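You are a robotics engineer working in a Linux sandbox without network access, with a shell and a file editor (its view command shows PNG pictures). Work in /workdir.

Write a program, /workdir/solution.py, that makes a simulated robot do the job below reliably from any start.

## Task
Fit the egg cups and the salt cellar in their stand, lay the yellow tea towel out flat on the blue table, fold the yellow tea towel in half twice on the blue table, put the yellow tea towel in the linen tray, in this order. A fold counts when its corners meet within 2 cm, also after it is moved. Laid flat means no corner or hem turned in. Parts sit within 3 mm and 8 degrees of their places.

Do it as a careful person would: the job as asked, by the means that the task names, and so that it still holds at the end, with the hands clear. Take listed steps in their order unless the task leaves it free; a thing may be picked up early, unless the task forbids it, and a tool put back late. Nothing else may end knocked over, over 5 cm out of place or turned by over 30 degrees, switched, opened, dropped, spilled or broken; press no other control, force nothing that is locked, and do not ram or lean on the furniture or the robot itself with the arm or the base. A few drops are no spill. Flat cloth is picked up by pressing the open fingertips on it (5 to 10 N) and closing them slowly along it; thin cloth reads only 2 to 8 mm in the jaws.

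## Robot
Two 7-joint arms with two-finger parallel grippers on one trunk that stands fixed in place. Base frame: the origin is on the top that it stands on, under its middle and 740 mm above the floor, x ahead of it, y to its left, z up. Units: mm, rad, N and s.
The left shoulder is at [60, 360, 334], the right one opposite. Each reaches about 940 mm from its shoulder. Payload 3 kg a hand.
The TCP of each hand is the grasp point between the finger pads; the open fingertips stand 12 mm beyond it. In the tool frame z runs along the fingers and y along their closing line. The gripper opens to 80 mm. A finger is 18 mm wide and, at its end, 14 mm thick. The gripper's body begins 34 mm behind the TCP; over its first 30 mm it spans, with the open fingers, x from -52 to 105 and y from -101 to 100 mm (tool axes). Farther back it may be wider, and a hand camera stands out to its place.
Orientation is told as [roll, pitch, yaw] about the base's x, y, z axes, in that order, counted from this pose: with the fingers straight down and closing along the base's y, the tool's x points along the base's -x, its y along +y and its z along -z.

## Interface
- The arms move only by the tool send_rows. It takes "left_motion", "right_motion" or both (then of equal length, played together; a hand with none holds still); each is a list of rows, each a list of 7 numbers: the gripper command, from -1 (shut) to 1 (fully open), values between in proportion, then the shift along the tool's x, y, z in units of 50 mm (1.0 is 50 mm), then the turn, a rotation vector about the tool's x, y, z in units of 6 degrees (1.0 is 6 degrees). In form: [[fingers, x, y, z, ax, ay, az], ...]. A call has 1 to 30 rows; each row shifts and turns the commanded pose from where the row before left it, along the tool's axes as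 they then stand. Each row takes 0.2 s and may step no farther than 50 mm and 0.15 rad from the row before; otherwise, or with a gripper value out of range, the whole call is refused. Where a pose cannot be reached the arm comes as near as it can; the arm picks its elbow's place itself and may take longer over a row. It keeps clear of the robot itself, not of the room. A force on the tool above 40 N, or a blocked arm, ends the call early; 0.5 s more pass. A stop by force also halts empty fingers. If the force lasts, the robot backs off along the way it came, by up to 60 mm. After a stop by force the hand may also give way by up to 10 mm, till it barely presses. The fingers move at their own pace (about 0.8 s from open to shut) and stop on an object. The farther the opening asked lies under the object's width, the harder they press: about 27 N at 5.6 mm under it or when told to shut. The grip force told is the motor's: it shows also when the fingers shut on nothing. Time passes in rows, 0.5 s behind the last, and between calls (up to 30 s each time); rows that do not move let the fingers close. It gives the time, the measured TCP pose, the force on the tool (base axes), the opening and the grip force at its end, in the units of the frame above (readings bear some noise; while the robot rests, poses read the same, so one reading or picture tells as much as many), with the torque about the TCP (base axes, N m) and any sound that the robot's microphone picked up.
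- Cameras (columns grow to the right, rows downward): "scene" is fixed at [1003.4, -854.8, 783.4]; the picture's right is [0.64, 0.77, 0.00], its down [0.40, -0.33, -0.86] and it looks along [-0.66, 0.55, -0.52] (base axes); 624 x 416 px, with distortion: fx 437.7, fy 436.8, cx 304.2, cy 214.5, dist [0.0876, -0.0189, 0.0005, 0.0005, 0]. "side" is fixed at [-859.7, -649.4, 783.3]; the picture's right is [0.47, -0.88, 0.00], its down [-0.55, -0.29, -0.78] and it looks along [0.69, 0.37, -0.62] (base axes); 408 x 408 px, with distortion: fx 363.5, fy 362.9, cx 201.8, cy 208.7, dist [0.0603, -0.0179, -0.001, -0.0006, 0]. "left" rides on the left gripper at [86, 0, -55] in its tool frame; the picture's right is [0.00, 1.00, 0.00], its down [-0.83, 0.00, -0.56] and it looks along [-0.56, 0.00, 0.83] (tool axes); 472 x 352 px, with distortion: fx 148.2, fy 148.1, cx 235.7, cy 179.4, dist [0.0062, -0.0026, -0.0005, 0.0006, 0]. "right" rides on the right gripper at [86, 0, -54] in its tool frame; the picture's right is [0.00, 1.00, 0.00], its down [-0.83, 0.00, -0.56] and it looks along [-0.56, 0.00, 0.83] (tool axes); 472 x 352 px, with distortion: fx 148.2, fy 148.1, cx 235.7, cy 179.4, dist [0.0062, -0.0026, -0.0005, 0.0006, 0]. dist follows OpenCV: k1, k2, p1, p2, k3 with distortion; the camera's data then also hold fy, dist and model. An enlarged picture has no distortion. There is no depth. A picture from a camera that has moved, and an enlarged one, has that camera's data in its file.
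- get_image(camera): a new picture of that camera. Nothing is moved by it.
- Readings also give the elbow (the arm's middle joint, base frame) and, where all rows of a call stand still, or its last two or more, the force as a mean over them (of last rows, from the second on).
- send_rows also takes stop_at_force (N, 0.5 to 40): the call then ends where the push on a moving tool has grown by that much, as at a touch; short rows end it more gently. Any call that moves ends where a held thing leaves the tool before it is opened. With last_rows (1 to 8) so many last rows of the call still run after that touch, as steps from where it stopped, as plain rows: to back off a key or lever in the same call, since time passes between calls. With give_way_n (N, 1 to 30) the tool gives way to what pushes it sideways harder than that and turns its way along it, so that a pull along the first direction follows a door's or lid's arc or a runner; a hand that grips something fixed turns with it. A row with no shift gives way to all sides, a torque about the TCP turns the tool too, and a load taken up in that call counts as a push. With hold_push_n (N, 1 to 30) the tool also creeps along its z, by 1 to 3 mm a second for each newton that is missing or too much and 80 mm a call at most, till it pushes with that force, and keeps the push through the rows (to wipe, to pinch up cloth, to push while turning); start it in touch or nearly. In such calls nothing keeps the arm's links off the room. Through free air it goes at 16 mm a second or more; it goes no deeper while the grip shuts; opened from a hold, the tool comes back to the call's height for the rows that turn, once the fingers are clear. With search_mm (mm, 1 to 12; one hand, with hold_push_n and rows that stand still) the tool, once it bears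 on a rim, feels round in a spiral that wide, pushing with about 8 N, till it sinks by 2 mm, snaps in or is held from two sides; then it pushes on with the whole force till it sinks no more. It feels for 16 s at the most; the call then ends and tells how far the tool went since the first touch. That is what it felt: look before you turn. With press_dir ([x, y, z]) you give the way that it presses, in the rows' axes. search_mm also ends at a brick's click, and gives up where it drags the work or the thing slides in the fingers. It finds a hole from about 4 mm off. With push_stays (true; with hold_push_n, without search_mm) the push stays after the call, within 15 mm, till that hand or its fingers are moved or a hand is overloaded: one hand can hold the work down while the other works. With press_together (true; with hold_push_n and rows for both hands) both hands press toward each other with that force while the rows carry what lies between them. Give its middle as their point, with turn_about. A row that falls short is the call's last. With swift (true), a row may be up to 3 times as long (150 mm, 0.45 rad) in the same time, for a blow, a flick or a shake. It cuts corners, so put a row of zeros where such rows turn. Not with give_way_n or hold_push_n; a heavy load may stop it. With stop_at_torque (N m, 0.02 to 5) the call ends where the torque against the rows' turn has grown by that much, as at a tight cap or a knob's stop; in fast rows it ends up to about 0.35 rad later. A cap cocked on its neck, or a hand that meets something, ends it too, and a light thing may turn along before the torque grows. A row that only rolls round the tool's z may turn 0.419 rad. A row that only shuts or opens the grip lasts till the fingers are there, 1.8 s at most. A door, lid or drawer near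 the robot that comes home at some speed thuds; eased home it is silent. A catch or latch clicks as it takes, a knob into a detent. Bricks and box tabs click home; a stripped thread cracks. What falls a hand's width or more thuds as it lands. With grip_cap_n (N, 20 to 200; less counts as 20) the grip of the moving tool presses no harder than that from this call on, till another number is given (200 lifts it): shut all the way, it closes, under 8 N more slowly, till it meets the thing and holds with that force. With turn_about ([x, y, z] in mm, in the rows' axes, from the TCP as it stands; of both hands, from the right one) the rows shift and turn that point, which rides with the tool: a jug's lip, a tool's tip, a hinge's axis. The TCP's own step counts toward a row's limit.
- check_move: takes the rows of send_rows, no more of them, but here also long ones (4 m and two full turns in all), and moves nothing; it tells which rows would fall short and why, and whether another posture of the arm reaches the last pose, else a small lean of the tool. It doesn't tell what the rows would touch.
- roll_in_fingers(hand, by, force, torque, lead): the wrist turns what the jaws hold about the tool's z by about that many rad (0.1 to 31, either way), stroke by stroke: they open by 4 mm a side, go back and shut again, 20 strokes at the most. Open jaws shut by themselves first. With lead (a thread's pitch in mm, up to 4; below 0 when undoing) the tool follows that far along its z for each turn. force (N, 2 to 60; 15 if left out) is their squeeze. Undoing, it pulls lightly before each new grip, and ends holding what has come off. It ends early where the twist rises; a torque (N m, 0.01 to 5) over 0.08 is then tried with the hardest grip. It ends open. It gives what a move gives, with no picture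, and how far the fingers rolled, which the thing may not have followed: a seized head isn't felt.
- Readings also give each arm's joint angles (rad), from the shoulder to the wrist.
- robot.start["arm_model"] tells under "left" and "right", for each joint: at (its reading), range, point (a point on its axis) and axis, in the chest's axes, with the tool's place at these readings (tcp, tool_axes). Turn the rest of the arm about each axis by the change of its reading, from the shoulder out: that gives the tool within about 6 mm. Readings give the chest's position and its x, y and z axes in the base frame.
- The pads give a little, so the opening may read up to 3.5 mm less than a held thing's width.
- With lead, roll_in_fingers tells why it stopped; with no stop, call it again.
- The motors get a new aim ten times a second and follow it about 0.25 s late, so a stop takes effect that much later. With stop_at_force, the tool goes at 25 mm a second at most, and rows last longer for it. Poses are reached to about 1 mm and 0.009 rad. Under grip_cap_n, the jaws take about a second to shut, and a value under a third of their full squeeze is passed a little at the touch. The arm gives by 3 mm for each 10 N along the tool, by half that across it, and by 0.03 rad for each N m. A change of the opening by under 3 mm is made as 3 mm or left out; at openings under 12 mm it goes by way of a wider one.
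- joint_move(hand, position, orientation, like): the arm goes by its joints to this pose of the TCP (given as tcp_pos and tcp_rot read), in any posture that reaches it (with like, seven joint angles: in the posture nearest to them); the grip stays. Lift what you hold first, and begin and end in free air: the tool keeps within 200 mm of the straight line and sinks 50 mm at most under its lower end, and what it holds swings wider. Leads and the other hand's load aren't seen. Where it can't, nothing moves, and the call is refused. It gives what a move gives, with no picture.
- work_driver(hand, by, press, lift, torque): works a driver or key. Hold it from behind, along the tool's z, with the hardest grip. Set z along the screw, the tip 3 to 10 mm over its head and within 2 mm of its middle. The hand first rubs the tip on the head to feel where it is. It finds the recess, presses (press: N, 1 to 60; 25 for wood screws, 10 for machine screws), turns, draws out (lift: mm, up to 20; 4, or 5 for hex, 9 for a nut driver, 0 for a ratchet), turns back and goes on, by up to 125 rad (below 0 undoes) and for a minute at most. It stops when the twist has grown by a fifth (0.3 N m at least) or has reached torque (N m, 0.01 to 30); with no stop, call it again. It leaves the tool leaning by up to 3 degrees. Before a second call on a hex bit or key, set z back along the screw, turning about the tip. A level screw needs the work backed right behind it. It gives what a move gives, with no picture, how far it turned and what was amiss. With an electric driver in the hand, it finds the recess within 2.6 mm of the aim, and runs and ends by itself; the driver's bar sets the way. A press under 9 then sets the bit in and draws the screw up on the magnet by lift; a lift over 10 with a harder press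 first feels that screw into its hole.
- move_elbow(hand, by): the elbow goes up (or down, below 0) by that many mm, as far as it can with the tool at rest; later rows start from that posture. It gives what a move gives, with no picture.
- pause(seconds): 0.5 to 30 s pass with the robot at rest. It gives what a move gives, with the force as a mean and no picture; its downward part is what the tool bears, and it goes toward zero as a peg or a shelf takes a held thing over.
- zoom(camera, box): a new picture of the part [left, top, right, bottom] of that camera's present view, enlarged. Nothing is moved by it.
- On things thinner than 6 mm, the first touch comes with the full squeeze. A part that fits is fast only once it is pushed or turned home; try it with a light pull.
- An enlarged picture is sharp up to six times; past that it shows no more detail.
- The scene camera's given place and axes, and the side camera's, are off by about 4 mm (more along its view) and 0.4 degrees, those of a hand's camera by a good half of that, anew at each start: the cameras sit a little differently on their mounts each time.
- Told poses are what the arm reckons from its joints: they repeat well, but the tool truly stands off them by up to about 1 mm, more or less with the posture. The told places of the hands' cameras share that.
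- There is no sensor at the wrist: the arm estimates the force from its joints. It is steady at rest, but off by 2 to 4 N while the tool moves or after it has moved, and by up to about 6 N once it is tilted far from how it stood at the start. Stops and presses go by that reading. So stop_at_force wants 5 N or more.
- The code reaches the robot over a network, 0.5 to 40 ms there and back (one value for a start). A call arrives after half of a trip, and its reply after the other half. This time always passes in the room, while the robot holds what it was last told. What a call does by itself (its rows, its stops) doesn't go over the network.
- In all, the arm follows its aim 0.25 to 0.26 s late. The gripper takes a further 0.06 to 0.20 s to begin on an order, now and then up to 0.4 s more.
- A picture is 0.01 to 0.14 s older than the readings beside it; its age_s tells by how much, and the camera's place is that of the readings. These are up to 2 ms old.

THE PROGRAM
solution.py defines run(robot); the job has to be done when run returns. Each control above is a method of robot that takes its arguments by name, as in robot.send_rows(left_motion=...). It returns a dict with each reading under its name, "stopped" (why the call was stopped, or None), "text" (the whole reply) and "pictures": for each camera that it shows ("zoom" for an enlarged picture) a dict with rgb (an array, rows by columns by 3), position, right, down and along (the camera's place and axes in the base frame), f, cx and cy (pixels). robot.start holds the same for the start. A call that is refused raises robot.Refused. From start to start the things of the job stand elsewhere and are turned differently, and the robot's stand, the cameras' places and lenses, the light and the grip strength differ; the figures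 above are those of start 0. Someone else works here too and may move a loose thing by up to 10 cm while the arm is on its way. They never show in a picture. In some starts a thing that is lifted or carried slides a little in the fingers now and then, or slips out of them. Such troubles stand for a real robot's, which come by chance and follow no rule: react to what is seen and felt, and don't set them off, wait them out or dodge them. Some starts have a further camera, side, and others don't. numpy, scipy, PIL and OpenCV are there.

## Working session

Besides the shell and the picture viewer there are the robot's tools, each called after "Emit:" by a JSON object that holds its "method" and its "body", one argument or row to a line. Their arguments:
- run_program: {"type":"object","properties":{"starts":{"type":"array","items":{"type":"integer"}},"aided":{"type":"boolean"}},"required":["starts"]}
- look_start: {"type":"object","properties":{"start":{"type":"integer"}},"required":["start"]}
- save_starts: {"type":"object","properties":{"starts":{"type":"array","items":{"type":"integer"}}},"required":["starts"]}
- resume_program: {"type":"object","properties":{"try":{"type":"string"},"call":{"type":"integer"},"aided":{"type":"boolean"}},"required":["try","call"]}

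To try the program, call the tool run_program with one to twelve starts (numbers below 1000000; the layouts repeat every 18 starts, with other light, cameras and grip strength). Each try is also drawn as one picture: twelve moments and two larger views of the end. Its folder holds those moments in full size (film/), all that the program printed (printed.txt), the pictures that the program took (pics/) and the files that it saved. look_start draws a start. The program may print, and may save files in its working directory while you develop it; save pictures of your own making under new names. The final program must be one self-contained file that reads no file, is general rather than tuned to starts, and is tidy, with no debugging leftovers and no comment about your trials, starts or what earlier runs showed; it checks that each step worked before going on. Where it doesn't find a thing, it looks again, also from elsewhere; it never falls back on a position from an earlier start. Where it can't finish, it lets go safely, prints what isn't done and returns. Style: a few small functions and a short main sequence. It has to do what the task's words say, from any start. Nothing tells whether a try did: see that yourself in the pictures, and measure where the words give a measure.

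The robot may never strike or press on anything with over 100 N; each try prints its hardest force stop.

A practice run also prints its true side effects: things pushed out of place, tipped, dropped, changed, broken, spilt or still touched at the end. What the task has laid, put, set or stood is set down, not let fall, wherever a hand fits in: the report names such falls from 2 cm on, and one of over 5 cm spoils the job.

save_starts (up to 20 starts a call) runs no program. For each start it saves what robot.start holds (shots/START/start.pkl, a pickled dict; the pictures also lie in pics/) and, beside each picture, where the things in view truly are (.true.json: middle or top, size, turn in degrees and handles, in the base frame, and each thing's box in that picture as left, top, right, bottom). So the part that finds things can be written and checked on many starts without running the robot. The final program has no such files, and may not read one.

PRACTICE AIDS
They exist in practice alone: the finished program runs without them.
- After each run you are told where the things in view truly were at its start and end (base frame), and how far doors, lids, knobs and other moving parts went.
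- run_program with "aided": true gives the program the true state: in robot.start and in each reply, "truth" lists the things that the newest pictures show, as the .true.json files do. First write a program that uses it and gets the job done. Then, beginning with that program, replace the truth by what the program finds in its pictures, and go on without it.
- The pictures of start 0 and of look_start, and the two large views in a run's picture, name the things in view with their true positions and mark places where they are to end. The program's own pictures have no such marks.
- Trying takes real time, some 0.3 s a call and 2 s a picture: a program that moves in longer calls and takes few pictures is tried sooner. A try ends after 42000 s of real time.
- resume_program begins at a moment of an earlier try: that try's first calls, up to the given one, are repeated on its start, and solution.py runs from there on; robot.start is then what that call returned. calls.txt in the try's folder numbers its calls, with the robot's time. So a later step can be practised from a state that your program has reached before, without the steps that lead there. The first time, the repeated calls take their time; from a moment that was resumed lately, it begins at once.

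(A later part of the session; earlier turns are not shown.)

```bash
cd /workdir/dev; cat parts/f2_towel.py
```

```text
# ---------------------------------------------------------------- seeing the towel

TOWEL = np.array([351.0, 511.0])
FRONT, MIDDLE = TABLE_HALF[0], 100.0
EDGE_BLUR = 4.5
# Whether the towel is taken by its far corners, and whether it is then laid inward; the two together turn it over.
RELAYS = 2 * [(True, False), (False, True)] + [(True, True)] + 2 * [(True, False), (False, True)]


class Patch:
    """The points of the table's frame that the towel covers. Corners go: near left, far left, far right, near right."""

    def __init__(self, grid, mask, colour):
        self.points = grid[mask]
        self.area = mask.sum() * (grid[1, 0, 0] - grid[0, 0, 0]) ** 2
        if self.area < 1500:
            raise Trouble("the towel is not to be seen")
        rim = mask & ~ndimage.binary_erosion(mask)
        kernel = disc(int(36 / (grid[1, 0, 0] - grid[0, 0, 0]))).astype(np.float32)
        cover = cv2.filter2D(mask.astype(np.float32), -1, kernel / kernel.sum(), borderType=cv2.BORDER_CONSTANT)
        self.edge, self.angles = grid[rim], 2 * np.pi * cover[rim]
        self.tips = np.array([self.farthest(way) for way in QUARTERS])
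        self.turn = angle_of(across(self.tips[2:].sum(0) - self.tips[:2].sum(0)))
        self.corners = np.array([self.corner(tip, way) for tip, way in zip(self.tips, QUARTERS)])
        self.near, self.far = self.corners[[0, 3]].mean(0), self.corners[[1, 2]].mean(0)
        slope = np.dot(np.dstack(np.gradient(ndimage.gaussian_filter(colour[..., 1], 1)))[mask], [1, 1j])
        self.weave = slope ** 4 / np.maximum(abs(slope), 1e-6) ** 2

    def farthest(self, way, sharpness=0.0, foot=None):
        """The end that lies farthest along a way, with a gain for being pointed; given an arm's foot, within its reach."""
        beyond = 0.0 if foot is None else np.maximum(0, abs(length(self.edge - foot) - 470) - 280)
        return self.edge[np.argmax(self.edge @ unit(way) - sharpness * self.angles - 3 * beyond)]

    def corner(self, tip, way):
        """Where the two edges beside a tip would meet."""
        local = turned(self.edge - tip, -self.turn) * way
        beside = (local > -20) & (abs(local[:, ::-1] + 55) < 30)
        return tip + turned(way * (local * beside).sum(0) / np.maximum(beside.sum(0), 1), self.turn)

    def inward(self, tip):
        return unit(self.points[length(self.points - tip) < 50].mean(0) - tip)

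    def brink(self, point, inward):
        """Where the line along which a way leads in through a point crosses the edge."""
        beside = self.edge[abs((self.edge - point) @ across(inward)) < 10] - point
        return point + inward * np.percentile((beside @ inward)[beside @ inward < 40], 50)

    def checks(self, point):
        """The way that the checks run round a point, as a complex number of four times that angle."""
        return np.exp(1j * np.angle(self.weave[length(self.points - point) < 42].sum()))

    def misfit(self, size):
        """How far the corners lie from those of such a rectangle."""
        corners, ideal = self.corners - self.corners.mean(0), QUARTERS * size / 2
        turn = np.arctan2((across(ideal) * corners).sum(), (ideal * corners).sum())
        return length(turned(ideal, turn) - corners).max()

    def is_flat(self):
        sides = length(self.corners - np.roll(self.corners, 1, axis=0))
        whole = length(self.tips - self.corners).max() < 9.5 and (sides > np.tile(TOWEL[::-1], 2) - 12).all()
        return whole and self.area > 0.95 * TOWEL.prod() and self.misfit(TOWEL) < 9 and self.tips[:, 0].max() < FRONT - 4


def towel_in(views, table):
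    grid = lattice((-160, -330), (FRONT - 1, 560), 2.0)
    colour, seen = top_view(views, lifted(table.at(grid), 3.0))
    free = seen & (inside(grid, *table.tray, TRAY_HALF) < -5) & (inside(table.at(grid), *table.stand, STAND.half) < -8)
    yellow = (free & (colour[..., 1] > 0.6) & (colour[..., 2] > 0.25)).astype(np.uint8)
    cloth = (free & (colour[..., 1] > 0.25)).astype(np.uint8) & cv2.dilate(yellow, disc(14))
    return Patch(grid, main_part(cv2.morphologyEx(cloth, cv2.MORPH_OPEN, disc(1)), yellow), colour)


def front_edge(view, table):
    """A point of the table's front edge, from where a view shows it bare; or None."""
    grid = lattice((FRONT - 26, -260), (FRONT + 26, 460), 1.0)[:, ::6]
    colour, seen = view.sample(lifted(table.at(grid)))
    grid, warmth = grid[:, seen.all(0)], colour[:, seen.all(0), 1]
    inner, outer = warmth[:6].mean(0), warmth[-6:].mean(0)
    bare = (inner < inner.min(initial=0.1) + 0.15) & (outer > inner + 0.35)
    if bare.sum() > 6:
        widths = np.clip((outer - warmth)[:, bare] / (outer - inner)[bare], 0, 1).sum(0)
        return np.median(grid[0, bare] + np.outer(widths - EDGE_BLUR, (1, 0)), axis=0)
    return None


def towel_on_table(rig, table, hands=HANDS):
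    """The towel, as those hands see it from where they are."""
    views = []
    for h in hands:
        y = table.of(rig.aim[h])[1]
        field = [(x, y + SIDE[h] * dy) for x in (-110, 400) for dy in (-215 if len(hands) > 1 else -290, 150)]
        views.append(look(rig, h, lifted(table.at(field))))
        views[-1].position[:2] -= turned(rig.camera_error[h], rig.aim[h][3])
    points = [point for point in (front_edge(view, table) for view in views) if point is not None]
    if len(points) == 2 and points[0][1] - points[1][1] > 300:
        table.set_front(*points)
    return towel_in(views, table)


def check_cameras(rig, table):
    """Finds how far off the hands' cameras see the towel under them, from two looks with a quarter turn between."""
    first = dict(rig.aim)
    windows = {h: lifted(lattice(p[:2] - 60, p[:2] + 60, 1.0), 3.0) for h, p in first.items()}

    def checks():
        return {h: look(rig, h, w[::20, ::20].reshape(-1, 3)).sample(w)[0][..., 1].copy() for h, w in windows.items()}

    before = checks()
    rig.go({h: [table.pose(h, table.of(p), p[2], p[3] - table.angle + np.pi / 2)] for h, p in first.items()})
    for h, after in checks().items():
        match = cv2.matchTemplate(after, before[h][14:-14, 14:-14], cv2.TM_CCOEFF_NORMED)
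        weights = np.maximum(0, match - match.max() + 0.02)
        shift = turned(np.array(ndimage.center_of_mass(weights)) - 14, -first[h][3])
        if match.max() > 0.7:
            rig.camera_error[h] = -(shift + across(shift)) / 2
    rig.go({h: [p] for h, p in first.items()})


def survey(rig, table, hands=HANDS, middle=MIDDLE):
    """Looks down on the towel from over its two ends."""
    lift(rig, table, hands, 130)
    goals = {h: table.pose(h, (190, middle + 215 * SIDE[h]), 300, -SIDE[h] * np.pi / 2) for h in hands}
    for h in hands:
        if length(rig.aim[h][:2] - goals[h][:2]) > 450 or length(rig.aim[h][4:]) > 0.3:
            hover(rig, table, h, table.of(goals[h]), 300, -SIDE[h] * np.pi / 2)
    rig.go({h: [goal] for h, goal in goals.items()})
    rig.raise_elbows(hands)
    for h in hands:
        straighten(rig, table, h)
    return towel_on_table(rig, table, hands)


def towel_in_heap(rig, table):
    """The towel as the right hand sees it beside the table."""
    grid = lattice((-400, -1300), (420, -450), 3.0)
    colour, seen = look(rig, "right").sample(lifted(table.at(grid), 6.0))
    colour = colour - np.median(colour[seen], axis=0) * [0, 1, 1]
    yellow = (seen & (colour[..., 1] > 0.05) & (colour[..., 2] > 0.2)).astype(np.uint8)
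    yellow = cv2.morphologyEx(yellow, cv2.MORPH_OPEN, disc(1))
    return Patch(grid, main_part(cv2.morphologyEx(yellow, cv2.MORPH_CLOSE, disc(6)), yellow), colour)


# ---------------------------------------------------------------- handling the towel

def pinch(rig, table, spots, opening, layers=1, roll=0.0, sweep=0.0, wary=False):
    """Presses the open fingertips on the cloth, closes them slowly and lifts it a little. Tells which hands missed.

    Each hand has a spot: its point, and the way along which it closes. With roll, the finger that this way
    points from is the lower one; with sweep, the other one does that much more of the closing. Fingers that have
    shut while rubbing on the table often hold feebly, and are shut anew just above it.
    """
    poses, above, drift = {}, {}, {}
    for h, (point, way) in spots.items():
        yaw = wrap(angle_of(way) + np.pi / 2, rig.aim[h][3] - table.angle, np.pi)
        poses[h], above[h] = table.pose(h, point, 15, yaw), [table.pose(h, point, 100, yaw)]
        poses[h][2] = tip_drop(poses[h]) + 3.0 + 1.2 * layers
        poses[h][4:] += roll * way @ table.axes
        drift[h] = lifted(sweep / 2 * way @ table.axes)
        rig.opening[h] = opening
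    rig.go(above)
    rig.raise_elbows(poses)
    if wary:
        rig.move({h: [p] for h, p in poses.items()}, stop_at_force=10.0)
    else:
        rig.go({h: [shifted(p, dz=25)] for h, p in poses.items()}, step=20.0)
        rig.move({h: [p] for h, p in poses.items()}, step=6.0)
    for depth in (2.3, 1.2, 0.6):
        rig.press(poses, depth)
        if not rig.jaws({h: [*np.linspace(rig.opening[h], min(rig.opening[h], 12), 7)[1:], 0, 0] for h in poses}, drift):
            break
    rig.opening.update(dict.fromkeys(poses, 0.0))
    rig.rise(poses, 3)
    for _ in range(2):
        slack = [h for h in poses if rig.width(h) > 1.2 and not rig.holds(h, 12.0)]
        if slack:
            rig.jaws({h: [rig.width(h) + 4.5] for h in slack})
            rig.grip(slack, 0.0)
    rig.rise(poses, 39)
    return [h for h in poses if not rig.holds(h, 2.8)]


def pinch_tip(rig, table, hand, patch, tip, depth, wish):
    """Takes a pointed end of the towel by one of its two hems, with the hand's heading as near to a wish as may be."""
    inward, angle = patch.inward(tip), patch.angles[length(patch.edge - tip).argmin()]
    point = np.minimum(tip + depth * inward, (FRONT - 12, table.tray[0][1] - TRAY_HALF[1] - 48))
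    yaws = [angle_of(inward) + side * angle / 2 + back for side in (-1, 1) for back in (0, np.pi)]
    yaw = min(yaws, key=lambda y: strain(hand, table.pose(hand, point, 15, y)) + abs(wrap(y - wish)))
    way = across(heading(yaw)) * np.sign(across(heading(yaw)) @ inward)
    rig.opening[hand] = 50.0
    rig.go({hand: [table.pose(hand, point, 130, yaw)]})
    return not pinch(rig, table, {hand: (point, way)}, 50.0, roll=0.025)


def take_tip(rig, table, hand, way, middle, patch=None, toward=None):
    """Takes the end of the towel that lies farthest along a way, a little deeper after each miss."""
    for depth in (24.0, 28.0, 33.0, 39.0):
        patch = patch or survey(rig, table, [hand], middle)
        tip = patch.farthest(way, 22.0, table.of(SHOULDER[hand]))
        if pinch_tip(rig, table, hand, patch, tip, depth, -SIDE[hand] * np.pi / 2 if toward is None else angle_of(toward - tip)):
            return
        let_go(rig, table, [hand])
        patch = None
    raise Trouble("a corner of the towel cannot be picked up")


def hold(rig, table):
    """The middle, the span and the turn of the line between the hands."""
    left, right = table.of(rig.aim["left"]), table.of(rig.aim["right"])
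    return (left + right) / 2, length(left - right), wrap(angle_of(left - right) - np.pi / 2)


def check_hold(rig, hands=HANDS):
    if not all(rig.holds(h) for h in hands):
        raise Trouble("the towel slipped out of the fingers")


def stretch(rig, table, most):
    """Draws the hands apart till the towel is taut. Tells their span."""
    centre, span, turn = hold(rig, table)
    z = rig.aim["left"][2]
    rig.move({h: [p] for h, p in table.pair(centre, span + 10, z, turn).items()}, step=3.0)
    rig.move({h: [p] for h, p in table.pair(centre, most, z, turn).items()}, step=10.0, stop_at_force=6.0)
    check_hold(rig)
    return hold(rig, table)[1]


def lay(rig, table, span, profile, y=MIDDLE, step=32.0):
    """Takes the hands, side by side, through a list of x and z."""
    follow(rig, [table.pair(np.array([x, y]), span, z) for x, z in profile], step)
    check_hold(rig)


def let_go(rig, table, hands=HANDS, opening=40.0, away=(0.0, 0.0)):
    """Lowers the hands that hold the towel, opens them, draws them away and lifts them."""
    held = [h for h in hands if rig.holds(h) and rig.aim[h][2] > 46]
    if held:
        rig.go({h: [np.r_[p[:3], rig.aim[h][3], p[4:]]] for h in held
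                for p in [table.pose(h, table.of(rig.aim[h]), 45, rig.aim[h][3] - table.angle)]}, step=30.0)
    rig.grip(hands, opening)
    if any(away):
        rig.shift(hands, *np.array(away) @ table.axes, 15, step=24.0)
    lift(rig, table, hands, 130)


# ---------------------------------------------------------------- laying the towel out

def fetch_towel(rig, table):
    """Takes the towel from its heap, by the end that is nearest to the blue table, and draws it onto that."""
    hand = "right"
    foot = table.of(SHOULDER[hand])
    for attempt in range(6):
        spot = np.array([20.0 - 60 * (attempt % 3), -830.0])
        if not hover(rig, table, hand, spot, 330, angle_of(spot - foot)):
            continue
        heap = towel_in_heap(rig, table)
        from_middle = heap.edge - heap.points.mean(0)
        awkward = np.maximum(0, abs(length(heap.edge - foot) - 450) - 220)
        tip = heap.edge[np.argmax(length(from_middle) + 0.6 * from_middle @ unit((1.0, 1.0)) - 3 * awkward)]
        inward = heap.inward(tip)
        point = tip + (24 + 8 * attempt) * inward
        radial = angle_of(point - foot)
        yaw = radial + np.clip(wrap(angle_of(inward) - radial, 0, np.pi), -0.6, 0.6)
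        rig.go({hand: [table.pose(hand, point, 170, yaw)]})
        if not pinch(rig, table, {hand: (point, across(heading(yaw)))}, 56.0, layers=2, wary=True) and carry_over(rig, table):
            return let_go(rig, table, [hand], 80.0, (-45.0, 0.0))
        rig.grip([hand], 56.0)
        lift(rig, table, [hand], 200)
    raise Trouble("the towel cannot be picked up")


def carry_over(rig, table):
    """Lifts the towel clear of everything, and draws it over the front edge. Tells whether it came off its heap."""
    hand = "right"
    out, radius = heading(bearing(hand, rig.aim[hand])), length(rig.aim[hand][:2] - SHOULDER[hand][:2])
    lift(rig, table, [hand], 200)
    rig.go({hand: [pose(SHOULDER[hand][:2] + out * r, z, rig.aim[hand][3], out * lean)
                   for r, z, lean in ((max(340, radius - 60), 480, 0.1), (400, 740, 0.5))]})
    if not rig.holds(hand):
        return False
    rig.raise_elbows([hand])
    swing(rig, hand, table.pose(hand, (FRONT + 45, -70), 700, 1.2, True), 440, 750)
    rig.go({hand: [table.pose(hand, xy, z, 1.2, z > 100) for xy, z in
                   (((FRONT + 55, 120), 450), ((FRONT + 50, 150), 330), ((60, 50), 300), ((25, 40), 130))]}, step=42.0)
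    check_hold(rig, [hand])
    return True


def lay_flaps(rig, table, span):
    """Lays the towel down as it hangs between two ends, drawing it in over the front edge to spread its flaps."""
    lay(rig, table, span - 12, [(FRONT + 45, 370), (FRONT + 45, 175), (FRONT - 15, 150), (120, 75), (65, 60)], MIDDLE - 10)
    rig.raise_elbows()


def find_tail(rig, table):
    """The end of the towel that trails from the left hand, or None if it hangs too short for the right one."""
    with contextlib.suppress(Trouble):
        tail = survey(rig, table, ["right"], 235.0)
        if tail.points[:, 1].min() < 215:
            return tail
    return None


def hold_corners(rig, table, patch, way):
    """Gets opposite corners into the hands and tells their span: the hanging towel's lowest point is a corner."""
    for attempt in range(5):
        rig.go({"right": [table.pose("right", (230, -260), 330, np.pi / 2, True)]})
        take_tip(rig, table, "left", way, 0.0, patch)
        lift(rig, table, ["left"], 150)
        rig.go({"left": [table.pose("left", xy, z, -1.0, True) for xy, z in (((200, 60), 480), ((230, -40), 670))]})
        rig.raise_elbows(["left"])
        rig.go({"left": [table.pose("left", xy, z, -1.0, True) for xy, z in (((235, -50), 610), ((130, 350), 340))]}, 40.0)
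        check_hold(rig, ["left"])
        tail = find_tail(rig, table)
        if tail is None:
            rest(rig, table, "right")
            rig.go({"left": [table.pose("left", xy, z, -1.0, True) for xy, z in (((200, -40), 340), ((200, 230), 110))]}, 40.0)
            let_go(rig, table, ["left"])
            patch, way = survey(rig, table), (0.25, -1.0)
            continue
        take_tip(rig, table, "right", (0.25, -1.0), 235.0, tail)
        lift(rig, table, ["right"], 120)
        follow(rig, [table.pair(np.array([190.0, MIDDLE]), 320, 370)])
        rig.raise_elbows()
        span = stretch(rig, table, 580)
        if span > 550:
            return span
        lay_flaps(rig, table, span)
        let_go(rig, table)
        patch, way = survey(rig, table), (1.0, 0.3 - 0.6 * (attempt % 2))
    raise Trouble("two corners of the towel cannot be got")


def hold_long_edge(rig, table, span):
    """Lays the towel down as it hangs from its diagonal, and takes the upper of its two flaps by the long edge."""
    lay_flaps(rig, table, span)
    patch = towel_in(fixed_views(rig, square(table.at((220, MIDDLE)), 230, 0)), table)
    ways = {h: (0.9, 0.45 * SIDE[h]) for h in HANDS}
    tips = {h: patch.farthest(ways[h], 22.0) for h in HANDS}
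    overlap = patch.checks((tips["left"] + tips["right"]) / 2 - [130, 0])
    hand = min(HANDS, key=lambda h: abs(patch.checks(tips[h] - [48, -14 * SIDE[h]]) - overlap))
    let_go(rig, table, [hand])
    take_tip(rig, table, hand, ways[hand], MIDDLE, toward=table.of(rig.aim[OTHER[hand]]))
    check_hold(rig)


def lay_out(rig, table, inward):
    """Lets the towel hang from the long edge between the hands, and lays it down by drawing it along."""
    lift(rig, table, HANDS, 90)
    follow(rig, [table.pair(np.array([200.0, MIDDLE]), min(hold(rig, table)[1], 430), 390)])
    rig.raise_elbows()
    span = stretch(rig, table, 496) - 14
    if span < 405:
        raise Trouble("the hands do not hold the long edge of the towel")
    if inward:
        lay(rig, table, span, [(FRONT + 50, 390), (FRONT + 50, 190), (FRONT - 15, 165), (85, 60), (40, 30), (25, 22)])
    else:
        lay(rig, table, span, [(0, 390), (-20, 355), (30, 318), (292, 50), (320, 22)])
    rig.grip(HANDS, 30.0)
    rig.rise(HANDS, 30)


def pinch_corners(rig, table, patch, far):
    """Takes the two near or the two far corners. A hand that misses looks again and tries a little farther in."""
    ends = dict(zip(HANDS, (1, 2) if far else (0, 3)))
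    along = unit(patch.tips[ends["right"]] - patch.tips[ends["left"]])
    inward, hands = across(along) * (-1 if far else 1), HANDS
    for deeper in (0, 5, 12):
        spots = {h: (patch.tips[ends[h]] + SIDE[h] * along * (14 + deeper) + inward * (21 + deeper), inward) for h in hands}
        rig.go({h: [table.pose(h, spots[h][0], 130, angle_of(along * SIDE[h]))] for h in hands})
        hands = pinch(rig, table, spots, 50.0 + deeper, roll=0.025)
        if not hands:
            return True
        let_go(rig, table, hands)
        patch = survey(rig, table, hands)
    let_go(rig, table)
    return False


def press_corners(rig, table, patch):
    """Strokes down the corners that curl up, from within. Tells whether there were any."""
    curled = length(patch.tips - patch.corners) > 5
    for ends in ((1, 2), (0, 3)):
        paths = {h: [table.pose(h, patch.corners[k] + turned(unit(QUARTERS[k]), patch.turn) * out, 15, -SIDE[h] * np.pi / 2)
                     for out in (-52, -18, -6)] for h, k in zip(HANDS, ends) if curled[k]}
        for h, path in paths.items():
            rig.opening[h] = 0.0
            for p, z in zip(path, (11, 9, 3.5)):
                p[2] = tip_drop(p) + z
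        if paths:
            rig.go({h: [table.pose(h, table.of(path[0]), 100, -SIDE[h] * np.pi / 2)] for h, path in paths.items()})
            rig.go({h: path[:1] for h, path in paths.items()}, step=22.0)
            rig.move({h: path[1:] for h, path in paths.items()}, step=7.0)
            rig.press(paths, 1.2)
            rig.rise(paths, 35)
            rig.opening.update(dict.fromkeys(paths, 40.0))
            lift(rig, table, paths, 130)
    return curled.any()


def flatten(rig, table, patch, way):
    """Lays the towel out flat, however it lies on the table. The edge that trails comes out best, so they take turns."""
    if patch.area < 0.85 * TOWEL.prod() or patch.misfit(TOWEL) > 45:
        hold_long_edge(rig, table, hold_corners(rig, table, patch, way))
        lay_out(rig, table, True)
    patch = survey(rig, table)
    if patch.area > 0.8 * TOWEL.prod():
        check_cameras(rig, table)
        patch = towel_on_table(rig, table)
    for far, inward in RELAYS:
        if patch.is_flat() or patch.area < 0.8 * TOWEL.prod():
            break
        if pinch_corners(rig, table, patch, far):
            lay_out(rig, table, inward)
        patch = survey(rig, table)
        if not patch.is_flat() and patch.misfit(TOWEL) < 14 and press_corners(rig, table, patch):
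            patch = survey(rig, table)
    if not patch.is_flat():
        raise Trouble("the towel does not lie flat")
    return patch


# ---------------------------------------------------------------- folding the towel and putting it away

FOLD_MIDDLE = 28.0
ONCE_FOLDED = np.array([219.0, 357.0])
TWO_LAYERS = 3.4
CLOSING = [70, 60, 50, 40, 30, 20, 12, 0, 0]


def pinch_middle(rig, table, patch):
    """Takes the flat towel by the line that halves it, with the left hand near and the right one far."""
    way, hands = unit(patch.far - patch.near), HANDS
    ends = {"left": patch.brink(patch.near, way), "right": patch.brink(patch.far, -way)}
    follow(rig, [table.pair((patch.near + patch.far) / 2, TOWEL[0] - 28, 200, turn) for turn in (0.4, 0.8, 1.2, 1.57)])
    for inset in (14, 18, 22):
        hands = pinch(rig, table, {h: (ends[h] + SIDE[h] * inset * way, across(way)) for h in hands}, 58.0)
        if not hands:
            return
        let_go(rig, table, hands, 58.0)
    raise Trouble("the towel cannot be picked up by its middle")


def lay_hanging(rig, table, drop, end):
    """Lifts the towel, which hangs that far, out beyond the front edge and draws it in over that, to that point."""
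    centre, span, turn = hold(rig, table)
    follow(rig, [table.pair(centre, span + 2, z, turn) for z in (drop / 2, drop + 45)])
    rig.raise_elbows()
    (x, y), out = end, np.array([FRONT + 55, end[1]])
    follow(rig, [table.pair(centre + (out - centre) * k * k, span + 2, drop + 45, turn * (1 - k))
                 for k in np.linspace(0, 1, 7)[1:]], 40.0)
    rig.raise_elbows()
    check_hold(rig)
    lay(rig, table, span + 2, [(out[0], drop * 0.53), (FRONT - 10, drop * 0.43), (x + 70, 55), (x + 20, 30), (x, 22)], y, 28.0)
    rig.grip(HANDS, 24.0)


def fold_once(rig, table, patch):
    """Folds the flat towel. The fold ends as its near edge, and its open edge stands a little over the table's."""
    pinch_middle(rig, table, patch)
    lay_hanging(rig, table, TOWEL[1] / 2, (FRONT - 205, FOLD_MIDDLE))
    rig.shift(HANDS, *-36 * table.axes[0], 14, step=10.0)
    patch = survey(rig, table, middle=FOLD_MIDDLE + 10)
    if patch.misfit(ONCE_FOLDED) > 10:
        raise Trouble("the first fold is not true")
    return patch


def edge_pose(table, x, y, z, opening):
    """A pose of the right hand from beyond the front edge, with the tip of its lower finger at that point."""
    xy = table.at((FRONT + x, y))
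    p = pose(xy, z, wrist_yaw("right", xy, np.pi / 2 + table.angle), -0.8 * table.axes[0])
    return shifted(p, *axes_of(p) @ [0.0, opening / 2, -12.0])


def grip_edge(rig, table, y):
    """Takes both layers of the edge that stands over, by their faces."""
    hand = "right"
    joints, costs = present_space(rig, table, hand).best_postures(edge_pose(table, 30, y, 90, 80)[None, None])
    if not np.isfinite(costs[0]) or not travel(rig, table, hand, joints[0]):
        raise Trouble("the right arm cannot get to the table's edge")
    rig.opening[hand] = 80.0
    rig.go({hand: [edge_pose(table, 62, y, 15, 80)]})
    rig.go({hand: [edge_pose(table, x, y, -38, 80) for x in (50, 10)]}, step=15.0)
    rig.go({hand: [edge_pose(table, 10, y, 5, 80)]}, step=6.0)
    rig.jaws({hand: CLOSING}, {hand: axes_of(rig.aim[hand])[:, 1] / 2})
    check_hold(rig, [hand])


def fold_again(rig, table, patch):
    """Folds the doubled towel. A pinch would miss its lower layer, so a ridge is first raised in both from the edge."""
    way, y = unit(patch.far - patch.near), patch.far[1]
    near = patch.brink(patch.near, way) + 13 * way
    rig.go({"right": [table.pose("right", (260, y - 260), 300, np.pi / 2)], "left": [table.pose("left", near, 200, 0.0)]})
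    rig.go({"left": [table.pose("left", near, 100, 0.0)]})
    grip_edge(rig, table, y)
    if all(pinch(rig, table, {"left": (near + deeper * way, across(way))}, 58.0, layers=2) for deeper in (0, 4, 8)):
        raise Trouble("the fold cannot be picked up")
    held = rig.aim["left"]
    rig.go({"right": [edge_pose(table, x, y, 37, 0) for x in (2, -25)],
            "left": [pitched(held[:2] + x * table.axes[0], held[2] - 3, held[3], 0.08) for x in (-7, -35)]}, step=12.0)
    rig.grip(["right"], 24.0)
    rig.shift(["right"], *50 * table.axes[0], 8, step=15.0)
    near = table.of(rig.aim["left"])
    way = unit((FRONT - 25, y) - near)
    ridge = table.pair(near + 111 * way, 222, 26, angle_of(way) + np.pi / 2)["right"]
    rig.opening["right"] = 80.0
    rig.go({"right": [edge_pose(table, 30, y, 90, 0), shifted(ridge, *20 * table.axes[0], 54)]})
    rig.go({"right": [ridge]}, step=20.0)
    rig.jaws({"right": CLOSING})
    rig.shift(["right"], dz=25)
    check_hold(rig)
    if rig.width("right") < TWO_LAYERS:
        raise Trouble("only one layer of the towel is in the fingers")
    lay_hanging(rig, table, TOWEL[0] / 2, (FRONT - 176, MIDDLE - 30))
    rig.rise(HANDS, 30)
    patch = survey(rig, table)
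    if patch.misfit(TOWEL / 2) > 10:
        raise Trouble("the second fold is not true")
    return patch


def pinch_fold(rig, table, patch, deeper):
    """Takes the folded towel by the ends of its fold, its near edge: one finger scoops that up against the other."""
    along = unit(patch.corners[3] - patch.corners[0])
    inward = across(along)
    points = {"left": patch.corners[0] + 22 * along, "right": patch.corners[3] - 30 * along}
    spots = {h: (patch.brink(points[h], inward) + (9 + deeper) * inward, inward) for h in HANDS}
    rig.go({h: [table.pose(h, spots[h][0], 130, angle_of(along * SIDE[h]))] for h in HANDS})
    return not pinch(rig, table, spots, 42.0, layers=3, roll=0.09, sweep=-1.0) and rig.width("right") > TWO_LAYERS


def load_tray(rig, table, patch):
    """Brings the tray up behind the folded towel and draws that in over the rim."""
    along = unit(patch.corners[0] - patch.corners[3])
    beside = np.r_[patch.near + across(along) * (TRAY_HALF[1] + 46), angle_of(along)]
    slide_tray(rig, table, (145.0, 420.0, 0.1), (135.0, 415.0, np.pi / 2), (65.0, 380.0, np.pi / 2), beside)
    for deeper in (0, 3, -2, 6):
        patch = survey(rig, table)
        if patch.misfit(TOWEL / 2) > 12:
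            raise Trouble("the towel is no longer folded true")
        if pinch_fold(rig, table, patch, deeper):
            break
        let_go(rig, table, opening=24.0)
    check_hold(rig)
    centre, angle = table.tray
    span = hold(rig, table)[1] + 2
    follow(rig, [table.pair(centre + turned((-6.0, inward), angle), span, z, angle - np.pi / 2)
                 for inward, z in ((-145, 75), (-80, 85), (20, 70), (60, 45), (76, 28))], 20.0)
    check_hold(rig)
    rig.grip(HANDS, 24.0)
    rig.rise(HANDS, 100)


def towel_in_tray(rig, table):
    """The points in and round the tray where the towel's yellow shows."""
    rest(rig, table, "right")
    view = see_tray(rig, table)
    grid = table.tray[0] + turned(lattice(-TRAY_HALF - 60, TRAY_HALF + 60, 2.0), table.tray[1])
    colour, seen = top_view([view], lifted(table.at(grid), 14.0))
    yellow = cv2.morphologyEx((seen & (colour[..., 1] > 0.6) & (colour[..., 2] > 0.5)).astype(np.uint8), cv2.MORPH_OPEN, disc(2))
    return grid[yellow > 0]


def check_tray(rig, table):
    depths = inside(towel_in_tray(rig, table), *table.tray, TRAY_HALF)
    if (depths > 0).sum() < 1500 or (depths < 4).sum() > 60:
        raise Trouble("the towel does not lie within the tray")


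def empty_tray(rig, table):
    """Draws the towel out of the tray, if it is there, and leaves it on the table."""
    for _ in range(3):
        points = towel_in_tray(rig, table)
        points = points[inside(points, *table.tray, TRAY_HALF) > 35]
        if len(points) < 100:
            return
        point = nearest(points, points.mean(0))
        rig.go({"left": [table.pose("left", point, 170, -np.pi / 2)]})
        if not pinch(rig, table, {"left": (point, np.array([1.0, 0.0]))}, 50.0, layers=6, wary=True):
            rig.go({"left": [table.pose("left", xy, z, -np.pi / 2, True) for xy, z in ((point, 480), ((290, -60), 480), ((290, -60), 130))]})
        let_go(rig, table, ["left"])
```

```bash
cd /workdir/dev; cat parts/a_motion.py parts/b_arm.py parts/d_table.py parts/g_main.py
```

```text
import contextlib
import itertools

import cv2
import numpy as np
from scipy import ndimage, optimize
from scipy.spatial.transform import Rotation

HANDS = ("left", "right")
OTHER = {"left": "right", "right": "left"}
SHOULDER = {"left": np.array([60.0, 360.0, 334.0]), "right": np.array([60.0, -360.0, 334.0])}
SIDE = {"left": 1.0, "right": -1.0}
DOWN = np.diag([-1.0, 1.0, -1.0])
UP = np.array([0.0, 0.0, 1.0])
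QUARTERS = np.array([(-1, 1), (1, 1), (1, -1), (-1, -1)], float)


class Trouble(Exception):
    """A step did not work."""


# ---------------------------------------------------------------- geometry

def unit(v):
    v = np.asarray(v, float)
    return v / np.maximum(np.linalg.norm(v, axis=-1, keepdims=True), 1e-9)


def length(v):
    return np.linalg.norm(v, axis=-1)


def heading(angle):
    return np.stack([np.cos(angle), np.sin(angle)], -1)


def angle_of(v):
    return np.arctan2(v[..., 1], v[..., 0])


def across(v):
    """The vector turned a quarter turn to the left."""
    return np.stack([-v[..., 1], v[..., 0]], -1)


def lifted(xy, z=0.0):
    xy = np.asarray(xy, float)
    return np.concatenate([xy, np.broadcast_to(np.asarray(z, float)[..., None], xy[..., :1].shape)], -1)


def turned(v, angle):
    return np.asarray(v, float) @ np.array([heading(angle), across(heading(angle))])


def lattice(low, high, step):
    return np.dstack(np.meshgrid(*[np.arange(a, b, step) for a, b in zip(low, high)], indexing="ij"))


def wrap(angle, near=0.0, period=2 * np.pi):
    return (angle - near + period / 2) % period + near - period / 2


def pose(xy, z, yaw, lean=(0.0, 0.0)):
    """A hand's pose: the TCP, the heading of its camera, and the way its fingers lean (rad)."""
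    return np.array([xy[0], xy[1], z, yaw, lean[0], lean[1]], float)


def shifted(p, dx=0.0, dy=0.0, dz=0.0):
    return p + np.array([dx, dy, dz, 0.0, 0.0, 0.0])


def axes_of(p):
    """The tool's axes, as columns, of one pose or of several."""
    _, _, _, yaw, lean_x, lean_y = np.reshape(p, (-1, 6)).T
    turn = Rotation.from_rotvec(np.c_[lean_y, -lean_x, 0 * yaw]) * Rotation.from_rotvec(yaw[:, None] * UP)
    return (turn.as_matrix() @ DOWN).reshape(*np.shape(p)[:-1], 3, 3)


def bearing(hand, xy):
    """The direction of a point as seen from an arm's foot."""
    return wrap(angle_of(np.asarray(xy)[..., :2] - SHOULDER[hand][:2]), -0.7)


def wrist_yaw(hand, xy, yaw):
    """The yaw, give or take whole turns, that lies within the wrist's range at that point."""
    return wrap(yaw, bearing(hand, xy) - 0.785 * SIDE[hand])


# ---------------------------------------------------------------- the robot

class Rig:
    """The robot, with the poses and openings that its hands were last told."""

    def __init__(self, robot):
        self.robot = robot
        self.state = robot.start
        self.aim = {h: self.measured(h, bearing(h, self.state[h + "_tcp_pos"]) - 0.785 * SIDE[h]) for h in HANDS}
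        self.opening = {h: min(self.width(h), 80.0) if self.width(h) > 15 else 0.0 for h in HANDS}
        self.camera_error = {h: np.zeros(2) for h in HANDS}

    def call(self, name, **arguments):
        try:
            reply = getattr(self.robot, name)(**arguments)
        except self.robot.Refused as refusal:
            raise Trouble(f"{name} was refused: {refusal}") from refusal
        if "left_tcp_pos" in reply:
            self.state = reply
        return reply

    def measured(self, hand, near=None):
        axes = Rotation.from_euler("xyz", self.state[hand + "_tcp_rot"]).as_matrix() @ DOWN
        lean = unit(axes[:2, 2]) * np.arctan2(length(axes[:2, 2]), -axes[2, 2])
        twist = axes_of(pose((0, 0), 0, 0, lean)).T @ axes
        yaw = wrap(np.arctan2(twist[0, 1], twist[0, 0]), self.aim[hand][3] if near is None else near)
        return np.array([*self.state[hand + "_tcp_pos"], yaw, *lean])

    def width(self, hand):
        return self.state[hand + "_width"]

    def force(self, hand):
        return np.array(self.state[hand + "_wrist_force"])

    def holds(self, hand, force=1.0):
        return self.opening[hand] == 0 and self.width(hand) > 1.2 and self.state[hand + "_grip_force"] > force

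    def track(self, paths, step, turn=0.14):
        """The poses, one for each row, by which the hands go through their paths in step with each other."""
        track = {h: [self.aim[h]] for h in paths}
        for goals in zip(*paths.values()):
            legs = {h: g - track[h][-1] for h, g in zip(paths, goals)}
            count = max(max(length(d[:3]) / step, length(d[3:]) / turn) for d in legs.values())
            shares = np.linspace(0, 1, max(1, int(np.ceil(count - 1e-6))) + 1)[1:, None]
            for h, d in legs.items():
                track[h] += list(track[h][-1] + shares * d)
        return {h: np.array(poses[1:]) for h, poses in track.items()}

    def rows(self, track):
        rows = {}
        for h, poses in track.items():
            poses = np.vstack([self.aim[h], poses])
            axes = axes_of(poses)
            back = axes[:-1].transpose(0, 2, 1)
            shifts = (back @ np.diff(poses[:, :3], axis=0)[..., None])[..., 0] / 50
            turns = Rotation.from_matrix(back @ axes[1:]).as_rotvec() / np.radians(6)
            rows[h + "_motion"] = np.c_[np.full(len(shifts), self.opening[h] / 40 - 1), shifts, turns].tolist()
        return rows

    def misses(self, track):
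        """How far the hands are from each row of a track."""
        return np.max([length(poses[:, :3] - self.state[h + "_tcp_pos"]) for h, poses in track.items()], axis=0)

    def move(self, paths, step=48.0, **options):
        """Takes each hand through its list of poses. Tells why it stopped early, else None."""
        track = self.track(paths, step)
        for first in range(0, len(self.misses(track)), 30):
            part = {h: poses[first:first + 30] for h, poses in track.items()}
            reply = self.call("send_rows", **self.rows(part), **options)
            allowed = 2.5 if any("short" in key or "reach" in key for key in reply) else 9.0
            why = reply["stopped"] or ("a row fell short" if self.misses(part)[-1] > allowed else None)
            for h, poses in part.items():
                self.aim[h] = self.measured(h, (self.aim[h][3] + poses[-1, 3]) / 2) if why else poses[-1]
            if why:
                return why
        return None

    def go(self, paths, step=48.0):
        """Like move, but sees to it that the hands arrive."""
        track = self.track(paths, step)
        for _ in range(5):
            why = self.move(track, step)
            if why and "short" not in why and "left the tool" not in why:
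                raise Trouble(why)
            misses = self.misses(track)
            if misses[-1] < 4:
                return
            self.aim.update({h: self.measured(h) for h in track})
            track = {h: poses[min(misses.argmin() + 1, len(poses) - 1):] for h, poses in track.items()}
        raise Trouble("a hand cannot get to its place")

    def shift(self, hands, dx=0.0, dy=0.0, dz=0.0, step=48.0):
        self.go({h: [shifted(self.aim[h], dx, dy, dz)] for h in hands}, step)

    def rise(self, hands, dz, step=14.0):
        """Lifts hands off what they pressed on; that may take more than one try."""
        goals = {h: [shifted(self.aim[h], dz=dz)] for h in hands}
        if self.move(goals, step) and self.move(goals, step):
            self.go(goals, step)

    def press(self, hands, depth=2.3):
        """Lowers hands in small steps, till the arms give by that much; each millimetre is about 2 N."""
        def given(h):
            return self.measured(h)[2] - self.aim[h][2]

        wanted = {h: depth + np.clip(given(h), -1.0, 0.8) for h in hands}
        for _ in range(12):
            steps = {h: np.clip(wanted[h] - given(h), 0, 1.5) for h in hands}
            if max(steps.values()) < 0.4 or self.move({h: [shifted(self.aim[h], dz=-d)] for h, d in steps.items()}):
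                return

    def raise_elbows(self, hands=HANDS):
        """Brings back up the elbows that have swung out to a side."""
        for h in hands:
            elbow = (self.state[h + "_elbow"] - SHOULDER[h])[:2]
            if abs(across(heading(bearing(h, self.aim[h]))) @ elbow) > 35:
                self.call("move_elbow", hand=h, by=200)

    def jaws(self, openings, drift=None):
        """Takes the fingers through lists of openings; the hands drift by so much for each millimetre of these."""
        rows = {h: [] for h in openings}
        for h, widths in openings.items():
            for width in widths:
                shift = drift[h] * (width - self.opening[h]) if drift else np.zeros(3)
                rows[h].append([float(width) / 40 - 1, *(shift @ axes_of(self.aim[h]) / 50).tolist(), 0, 0, 0])
                self.opening[h], self.aim[h] = float(width), shifted(self.aim[h], *shift)
        why = self.call("send_rows", **{h + "_motion": r for h, r in rows.items()})["stopped"]
        if why:
            self.aim.update({h: self.measured(h) for h in rows})
            self.opening.update({h: min(self.width(h), 80.0) for h in rows if self.state[h + "_grip_force"] < 2})
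        return why

    def can(self, paths):
        try:
            return "short" not in self.call("check_move", **self.rows(self.track(paths, 400.0, 1.2)))["text"]
        except Trouble:
            return False

    def grip(self, hands, opening):
        return self.jaws({h: [opening] for h in hands})


# ---------------------------------------------------------------- the arms' postures

JOINT_LOW = np.array([-2.862, -1.728, -2.862, 0.105, -2.862, -0.576, -3.648])
JOINT_HIGH = np.array([2.862, 1.728, 2.862, 3.037, 2.862, 3.124, 2.077])
UPPER_ARM, FOREARM, KINK, WRIST, HAND = 316.0, 384.0, 82.5, 88.0, 207.0

# Balls that cover the gripper's body, its cameras and its open fingers: tool x, y, z and radius.
HAND_BALLS = np.array([(0, y, -62, 33) for y in (-70, -35, 0, 35, 70)]
                      + [(-34, 0, -52, 24), (88, 0, -56, 26), (50, 0, -80, 20), (0, 0, -115, 46)]
                      + [(0, y, -120, 28) for y in (-62, 62)]
                      + [(0, y, z, 12) for y in (-38, 38) for z in (-22, 0)], float)
# Balls that cover the mast, its bracket and the arms' feet: base x, y, z and radius.
MAST_BALLS = np.array([(10 - 0.21 * z, 0, z, 24) for z in range(130, 1100, 40)]
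                      + [(x, 0, 92, 35) for x in (-88, -45, 0, 42)] + [(0, 0, 22, 48)], float)
FOOT_BALLS = np.array([(0, 0, z, 62) for z in (90, 140, 190, 240)]
                      + [(0, 0, 25, 74), (-60, 0, 70, 72), (-90, 50, 0, 55), (-90, -50, 0, 55)], float)


def dot(a, b):
    return (a * b).sum(-1, keepdims=True)


def postures(hand, poses, last_joint):
    """The joint angles that reach the poses with those angles of the last joint: four ways each, NaN for none."""
    mirror = np.array([1.0, -SIDE[hand], 1.0])
    axes = axes_of(poses)
    q7 = np.asarray(last_joint, float)[:, None, None, None]
    along = (axes[..., 2] * mirror)[..., None, None, None, :]
    out = (-axes[..., 0] * mirror)[..., None, None, None, :] * np.cos(q7) \
        - SIDE[hand] * (axes[..., 1] * mirror)[..., None, None, None, :] * np.sin(q7)
    span = ((poses[..., :3] - SHOULDER[hand]) * mirror)[..., None, None, None, :] - HAND * along - WRIST * out
    upper, lower = np.hypot(UPPER_ARM, KINK), np.hypot(FOREARM, KINK)
    with np.errstate(invalid="ignore"):
        q4 = np.arctan(KINK / UPPER_ARM) + np.arctan(KINK / FOREARM) \
            + np.arccos((dot(span, span) - upper ** 2 - lower ** 2) / (2 * upper * lower))
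        ahead = FOREARM + UPPER_ARM * np.cos(q4) + KINK * np.sin(q4)
        q6 = np.arctan2(dot(span, out), dot(span, along)) + np.array([1.0, -1.0])[:, None, None] \
            * np.arccos(ahead / np.hypot(dot(span, out), dot(span, along)))
    fore = along * np.cos(q6) + out * np.sin(q6)
    under = (span - ahead * fore) / (KINK * np.cos(q4) - KINK - UPPER_ARM * np.sin(q4))
    arm = fore * np.cos(q4) - under * np.sin(q4)
    hinge = np.cross(fore, under)
    knuckle = np.cross(out, along)
    q5 = np.arctan2(dot(np.cross(hinge, knuckle), fore), dot(hinge, knuckle))
    flip = np.array([1.0, -1.0])[:, None]
    q2 = flip * np.arccos(np.clip(arm[..., 2:], -1, 1))
    q1 = np.arctan2(flip * arm[..., 1:2], flip * arm[..., :1])
    pivot = np.concatenate([-np.sin(q1), np.cos(q1), 0 * q1], -1)
    q3 = np.arctan2(dot(np.cross(pivot, hinge), arm), dot(pivot, hinge))
    joints = np.concatenate(np.broadcast_arrays(q1, q2, q3, q4, q5, wrap(q6, 1.3), q7), -1)
    return joints.reshape(*np.shape(poses)[:-1], -1, 7)


def links(hand, joints):
    """An arm in its postures: the TCP, the tool's axes, and balls that cover it from the shoulder to the wrist."""
    q = np.moveaxis(np.asarray(joints, float), -1, 0)[..., None]
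    c, s, mirror = np.cos(q), np.sin(q), np.array([1.0, -SIDE[hand], 1.0])
    radial = np.concatenate([c[0], s[0], 0 * c[0]], -1)
    pivot = np.cross(UP, radial)
    arm = UP * c[1] + radial * s[1]
    hinge = pivot * c[2] + np.cross(arm, pivot) * s[2]
    front = np.cross(hinge, arm)
    fore, under = arm * c[3] + front * s[3], front * c[3] - arm * s[3]
    knuckle = hinge * c[4] + np.cross(fore, hinge) * s[4]
    below = np.cross(knuckle, fore)
    along, out = fore * c[5] + below * s[5], fore * s[5] - below * c[5]
    axes = np.stack([knuckle * s[6] - out * c[6], -SIDE[hand] * (knuckle * c[6] + out * s[6]), along], -1)
    elbow = UPPER_ARM * arm + KINK * front
    wrist = elbow - KINK * under + FOREARM * fore
    flange = wrist + WRIST * out
    centres, radii = zip(
        (70 * pivot, 60), (-70 * pivot, 60), (90 * arm, 58), (160 * arm, 58), (235 * arm + 15 * front, 60),
        (elbow + 52 * hinge, 58), (elbow - 52 * hinge, 58), (wrist - 300 * fore + 15 * under, 60),
        (wrist - 230 * fore, 56), (wrist - 160 * fore + 60 * knuckle, 40), (wrist - 95 * fore + 85 * knuckle, 36),
        (wrist + 75 * knuckle, 54), (wrist, 52), (flange - 35 * along, 48), (flange + 30 * along, 48))
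    return ((flange + HAND * along) * mirror + SHOULDER[hand], axes * mirror[:, None],
            lifted(np.stack(centres, -2) * mirror + SHOULDER[hand], radii))


def hand_balls(tcp, axes):
    return lifted(tcp[..., None, :] + HAND_BALLS[:, :3] @ np.swapaxes(axes, -1, -2), HAND_BALLS[:, 3])


def arm_balls(hand, joints):
    tcp, axes, balls = links(hand, joints)
    return np.concatenate([balls, hand_balls(tcp, axes)], -2)


def gap(balls, others):
    """The least distance between two sets of balls."""
    a, b = balls[..., :3], others[..., :3]
    squared = dot(a, a) + np.swapaxes(dot(b, b), -1, -2) - 2 * a @ np.swapaxes(b, -1, -2)
    return (np.sqrt(np.maximum(squared, 0)) - balls[..., 3:] - np.swapaxes(others[..., 3:], -1, -2)).min((-1, -2))


def foot_balls(hand):
    return FOOT_BALLS + [*SHOULDER[hand][:2], 0.0, 0.0]


# ---------------------------------------------------------------- the table

TABLE_HALF = np.array([375.0, 625.0])
TRAY_HALF = np.array([162.5, 117.5])
TABLE = Box(TABLE_HALF, (-25.0, 0.0), False)
TRAY = Box(TRAY_HALF, (12.0, 30.0), True)
STAND = Box((66.0, 66.0), (0.0, 16.0), True)


def tip_drop(p):
    """How far the fingertips stand under the TCP."""
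    return 12 * np.cos(length(p[..., 4:])) + 9 * np.sin(abs(dot(p[..., 4:], heading(p[..., 3]))[..., 0]))


def strain(hand, poses):
    """By how much poses leave the arm too folded, too stretched, or with its elbow far behind the shoulder."""
    along = axes_of(poses)[..., 2]
    flange = poses[..., :3] - HAND * along - SHOULDER[hand]
    wrist = flange - WRIST * unit(flange - dot(flange, along) * along)
    span = length(wrist)
    bend = np.arccos(np.clip((span ** 2 + 327 ** 2 - 393 ** 2) / (654 * span), -1, 1))
    elbow = 327 * np.cos(np.arctan2(wrist[..., 2], length(wrist[..., :2])) + bend)
    return np.maximum(0, np.maximum(236 - span, span - 675)) + np.maximum(0, -110 - elbow)


class Table:
    """The blue table, with a frame of its own: x toward its front edge, y along it to the left."""

    def __init__(self, centre, angle):
        self.centre, self.angle = np.asarray(centre, float), angle
        self.obstacles = MAST_BALLS
        self.tray = self.stand = None
        self.eased = 0.0

    @property
    def axes(self):
        return np.array([heading(self.angle), across(heading(self.angle))])

    def set_front(self, left, right):
        """Moves the frame a little, so that the front edge goes through two of its points."""
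        middle, way = self.at((left + right) / 2), (left - right) @ self.axes
        self.angle = angle_of(-across(way))
        self.centre = middle - np.array([TABLE_HALF[0], (left[1] + right[1]) / 2]) @ self.axes

    def at(self, xy):
        return self.centre + np.asarray(xy, float) @ self.axes

    def of(self, point):
        return (np.asarray(point, float)[..., :2] - self.centre) @ self.axes.T

    def pose(self, hand, xy, z, yaw, free=False):
        """A pose that leans no more than the arm needs: along its heading or, if free, along the arm."""
        xy = self.at(xy)
        yaw = wrist_yaw(hand, xy, yaw + self.angle)
        leans = np.arange(-0.62 - min(z, 200) / 500, 0.36 + min(z, 400) / 450, 0.02).round(2)
        leans = np.r_[0.0, leans]
        poses = np.tile(pose(xy, z, yaw), (len(leans), 1))
        poses[:, 4:] = leans[:, None] * heading(bearing(hand, xy) if free else yaw)
        crowding = np.maximum(0, 8 - gap(hand_balls(poses[:, :3], axes_of(poses)), self.obstacles))
        return poses[np.argmin(strain(hand, poses) + 3 * crowding + 10 * abs(leans))]

    def pair(self, centre, span, z, turn=0.0):
        """Poses of the hands face to face: side by side, or after a quarter turn with the left one nearer."""
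        way = heading(np.pi / 2 + turn) * span / 2
        poses = {h: self.pose(h, centre + SIDE[h] * way, z, turn - SIDE[h] * np.pi / 2, z > 100) for h in HANDS}
        return {h: p if span > 260 or p[4:].any() else np.r_[p[:4], 0.08 * heading(p[3])] for h, p in poses.items()}


def find_table(rig):
    """The table, on which both arms stand, and the tray on it."""
    views = [View(picture, rig.state, name if name in HANDS else None) for name, picture in rig.robot.start["pictures"].items()]
    centre, angle, _ = TABLE.find(views, lambda grid, angle: np.minimum(
        *[inside(SHOULDER[h][:2], grid, angle, TABLE_HALF) for h in HANDS]) > 20)
    table = Table(centre, angle)
    centre, angle, _ = TRAY.find(views, lambda grid, _: inside(table.of(grid), 0, 0, TABLE_HALF) > 100)
    table.tray = table.of(centre), wrap(angle - table.angle, 0, np.pi)
    return table


def follow(rig, pairs, step=48.0):
    rig.go({h: [pair[h] for pair in pairs] for h in pairs[0]}, step)


def lift(rig, table, hands, z, step=48.0):
    """Takes hands straight up, if they are lower than that."""
    low = [h for h in hands if rig.aim[h][2] < z - 1]
    poses = {h: table.pose(h, table.of(rig.aim[h]), z, rig.aim[h][3] - table.angle) for h in low}
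    if low:
        rig.go({h: [np.r_[p[:3], rig.aim[h][3], p[4:]]] for h, p in poses.items()}, step)


def swing(rig, hand, goal, radius, z):
    """Takes a hand to a pose on an arc round its own foot."""
    start = rig.aim[hand]
    first, last = bearing(hand, start), bearing(hand, goal)
    shares = np.linspace(0, 1, int(abs(last - first) / 0.45) + 2)[1:-1]
    lean = np.clip((z - 450) / 550, 0, 0.55)
    arc = [pose(SHOULDER[hand][:2] + heading(b) * radius, z, start[3] + (goal[3] - start[3]) * k, heading(b) * lean)
           for k, b in zip(shares, first + (last - first) * shares)]
    rig.go({hand: arc + [goal]})
    rig.raise_elbows([hand])


def top_view(views, points):
    """The colours at a grid of points, each from the views that look down on it most steeply, less the table's."""
    total, weights = 0.0, 1e-12
    for view in views:
        colour, seen = view.sample(points)
        if seen.sum() > 50:
            bare = seen & (colour[..., 1] < np.percentile(colour[seen, 1], 15) + 0.1)
            weight = seen * unit(view.position - points)[..., 2] ** 12
            total, weights = total + weight[..., None] * (colour - np.median(colour[bare], axis=0)), weights + weight
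    return (total / np.atleast_3d(weights) + np.zeros(points.shape)).astype(np.float32), weights > 1e-9


def disc(radius):
    return cv2.getStructuringElement(cv2.MORPH_ELLIPSE, (2 * radius + 1, 2 * radius + 1))


def main_part(mask, weights):
    """The connected part of a mask that has the most weight, with its holes filled."""
    labels, count = ndimage.label(mask)
    if not count:
        return mask > 0
    return ndimage.binary_fill_holes(labels == 1 + np.argmax(ndimage.sum(weights, labels, range(1, count + 1))))


# ---------------------------------------------------------------- the job

ROUNDS = 8


def find_towel(rig, table, attempt):
    """The towel on the blue table, fetched there if need be, and the way in which to look for a corner of it."""
    try:
        patch = survey(rig, table)
        if patch.area > 12000:
            folded = min(patch.misfit(TOWEL / 2), patch.misfit(ONCE_FOLDED)) < 30
            return patch, (1.0, -1.0) if folded else heading(2.4 * attempt - 1.6)
    except Trouble:
        pass
    rest(rig, table, "left")
    fetch_towel(rig, table)
    return survey(rig, table), (1.0, 0.25)


def drop_towel(rig, table):
    """Puts down what the hands hold of the towel, in the middle of the table, and lifts them."""
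    held = [h for h in HANDS if rig.holds(h)]
    for h in set(HANDS) - set(held):
        with contextlib.suppress(Trouble):
            rig.grip([h], 40.0)
            rig.rise([h], max(0.0, 160 - rig.aim[h][2]), 24.0)
            if held:
                rest(rig, table, h)
    if held:
        with contextlib.suppress(Trouble):
            lift(rig, table, held, 300)
            for x, z in ((200.0, 330), (90.0, 120)):
                pair = table.pair(np.array([x, MIDDLE]), min(hold(rig, table)[1], 300) if len(held) > 1 else 0, z)
                rig.go({h: [pair[h]] for h in held}, 36.0)
        with contextlib.suppress(Trouble):
            let_go(rig, table, held)
        rig.grip(held, 40.0)


def put_towel_away(rig, table):
    """Lays the towel out, folds it twice and puts it in the tray; if anything goes wrong, it begins again."""
    for attempt in range(ROUNDS):
        try:
            if attempt:
                empty_tray(rig, table)
            slide_tray(rig, table, TRAY_ASIDE)
            patch = fold_once(rig, table, flatten(rig, table, *find_towel(rig, table, attempt)))
            load_tray(rig, table, fold_again(rig, table, patch))
            return check_tray(rig, table)
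        except Trouble as trouble:
            print("Beginning again with the towel, because", trouble)
            drop_towel(rig, table)
    raise Trouble("the towel is not folded and in the tray")


def run(robot):
    rig = Rig(robot)
    table = find_table(rig)
    try:
        fill_stand(rig, table)
        see_tray(rig, table)
        home = np.r_[table.tray]
        try:
            put_towel_away(rig, table)
        finally:
            slide_tray(rig, table, (160.0, 280.0, home[2]), home)
        check_tray(rig, table)
    except Trouble as trouble:
        print("The job is not done:", trouble)
        drop_towel(rig, table)
```

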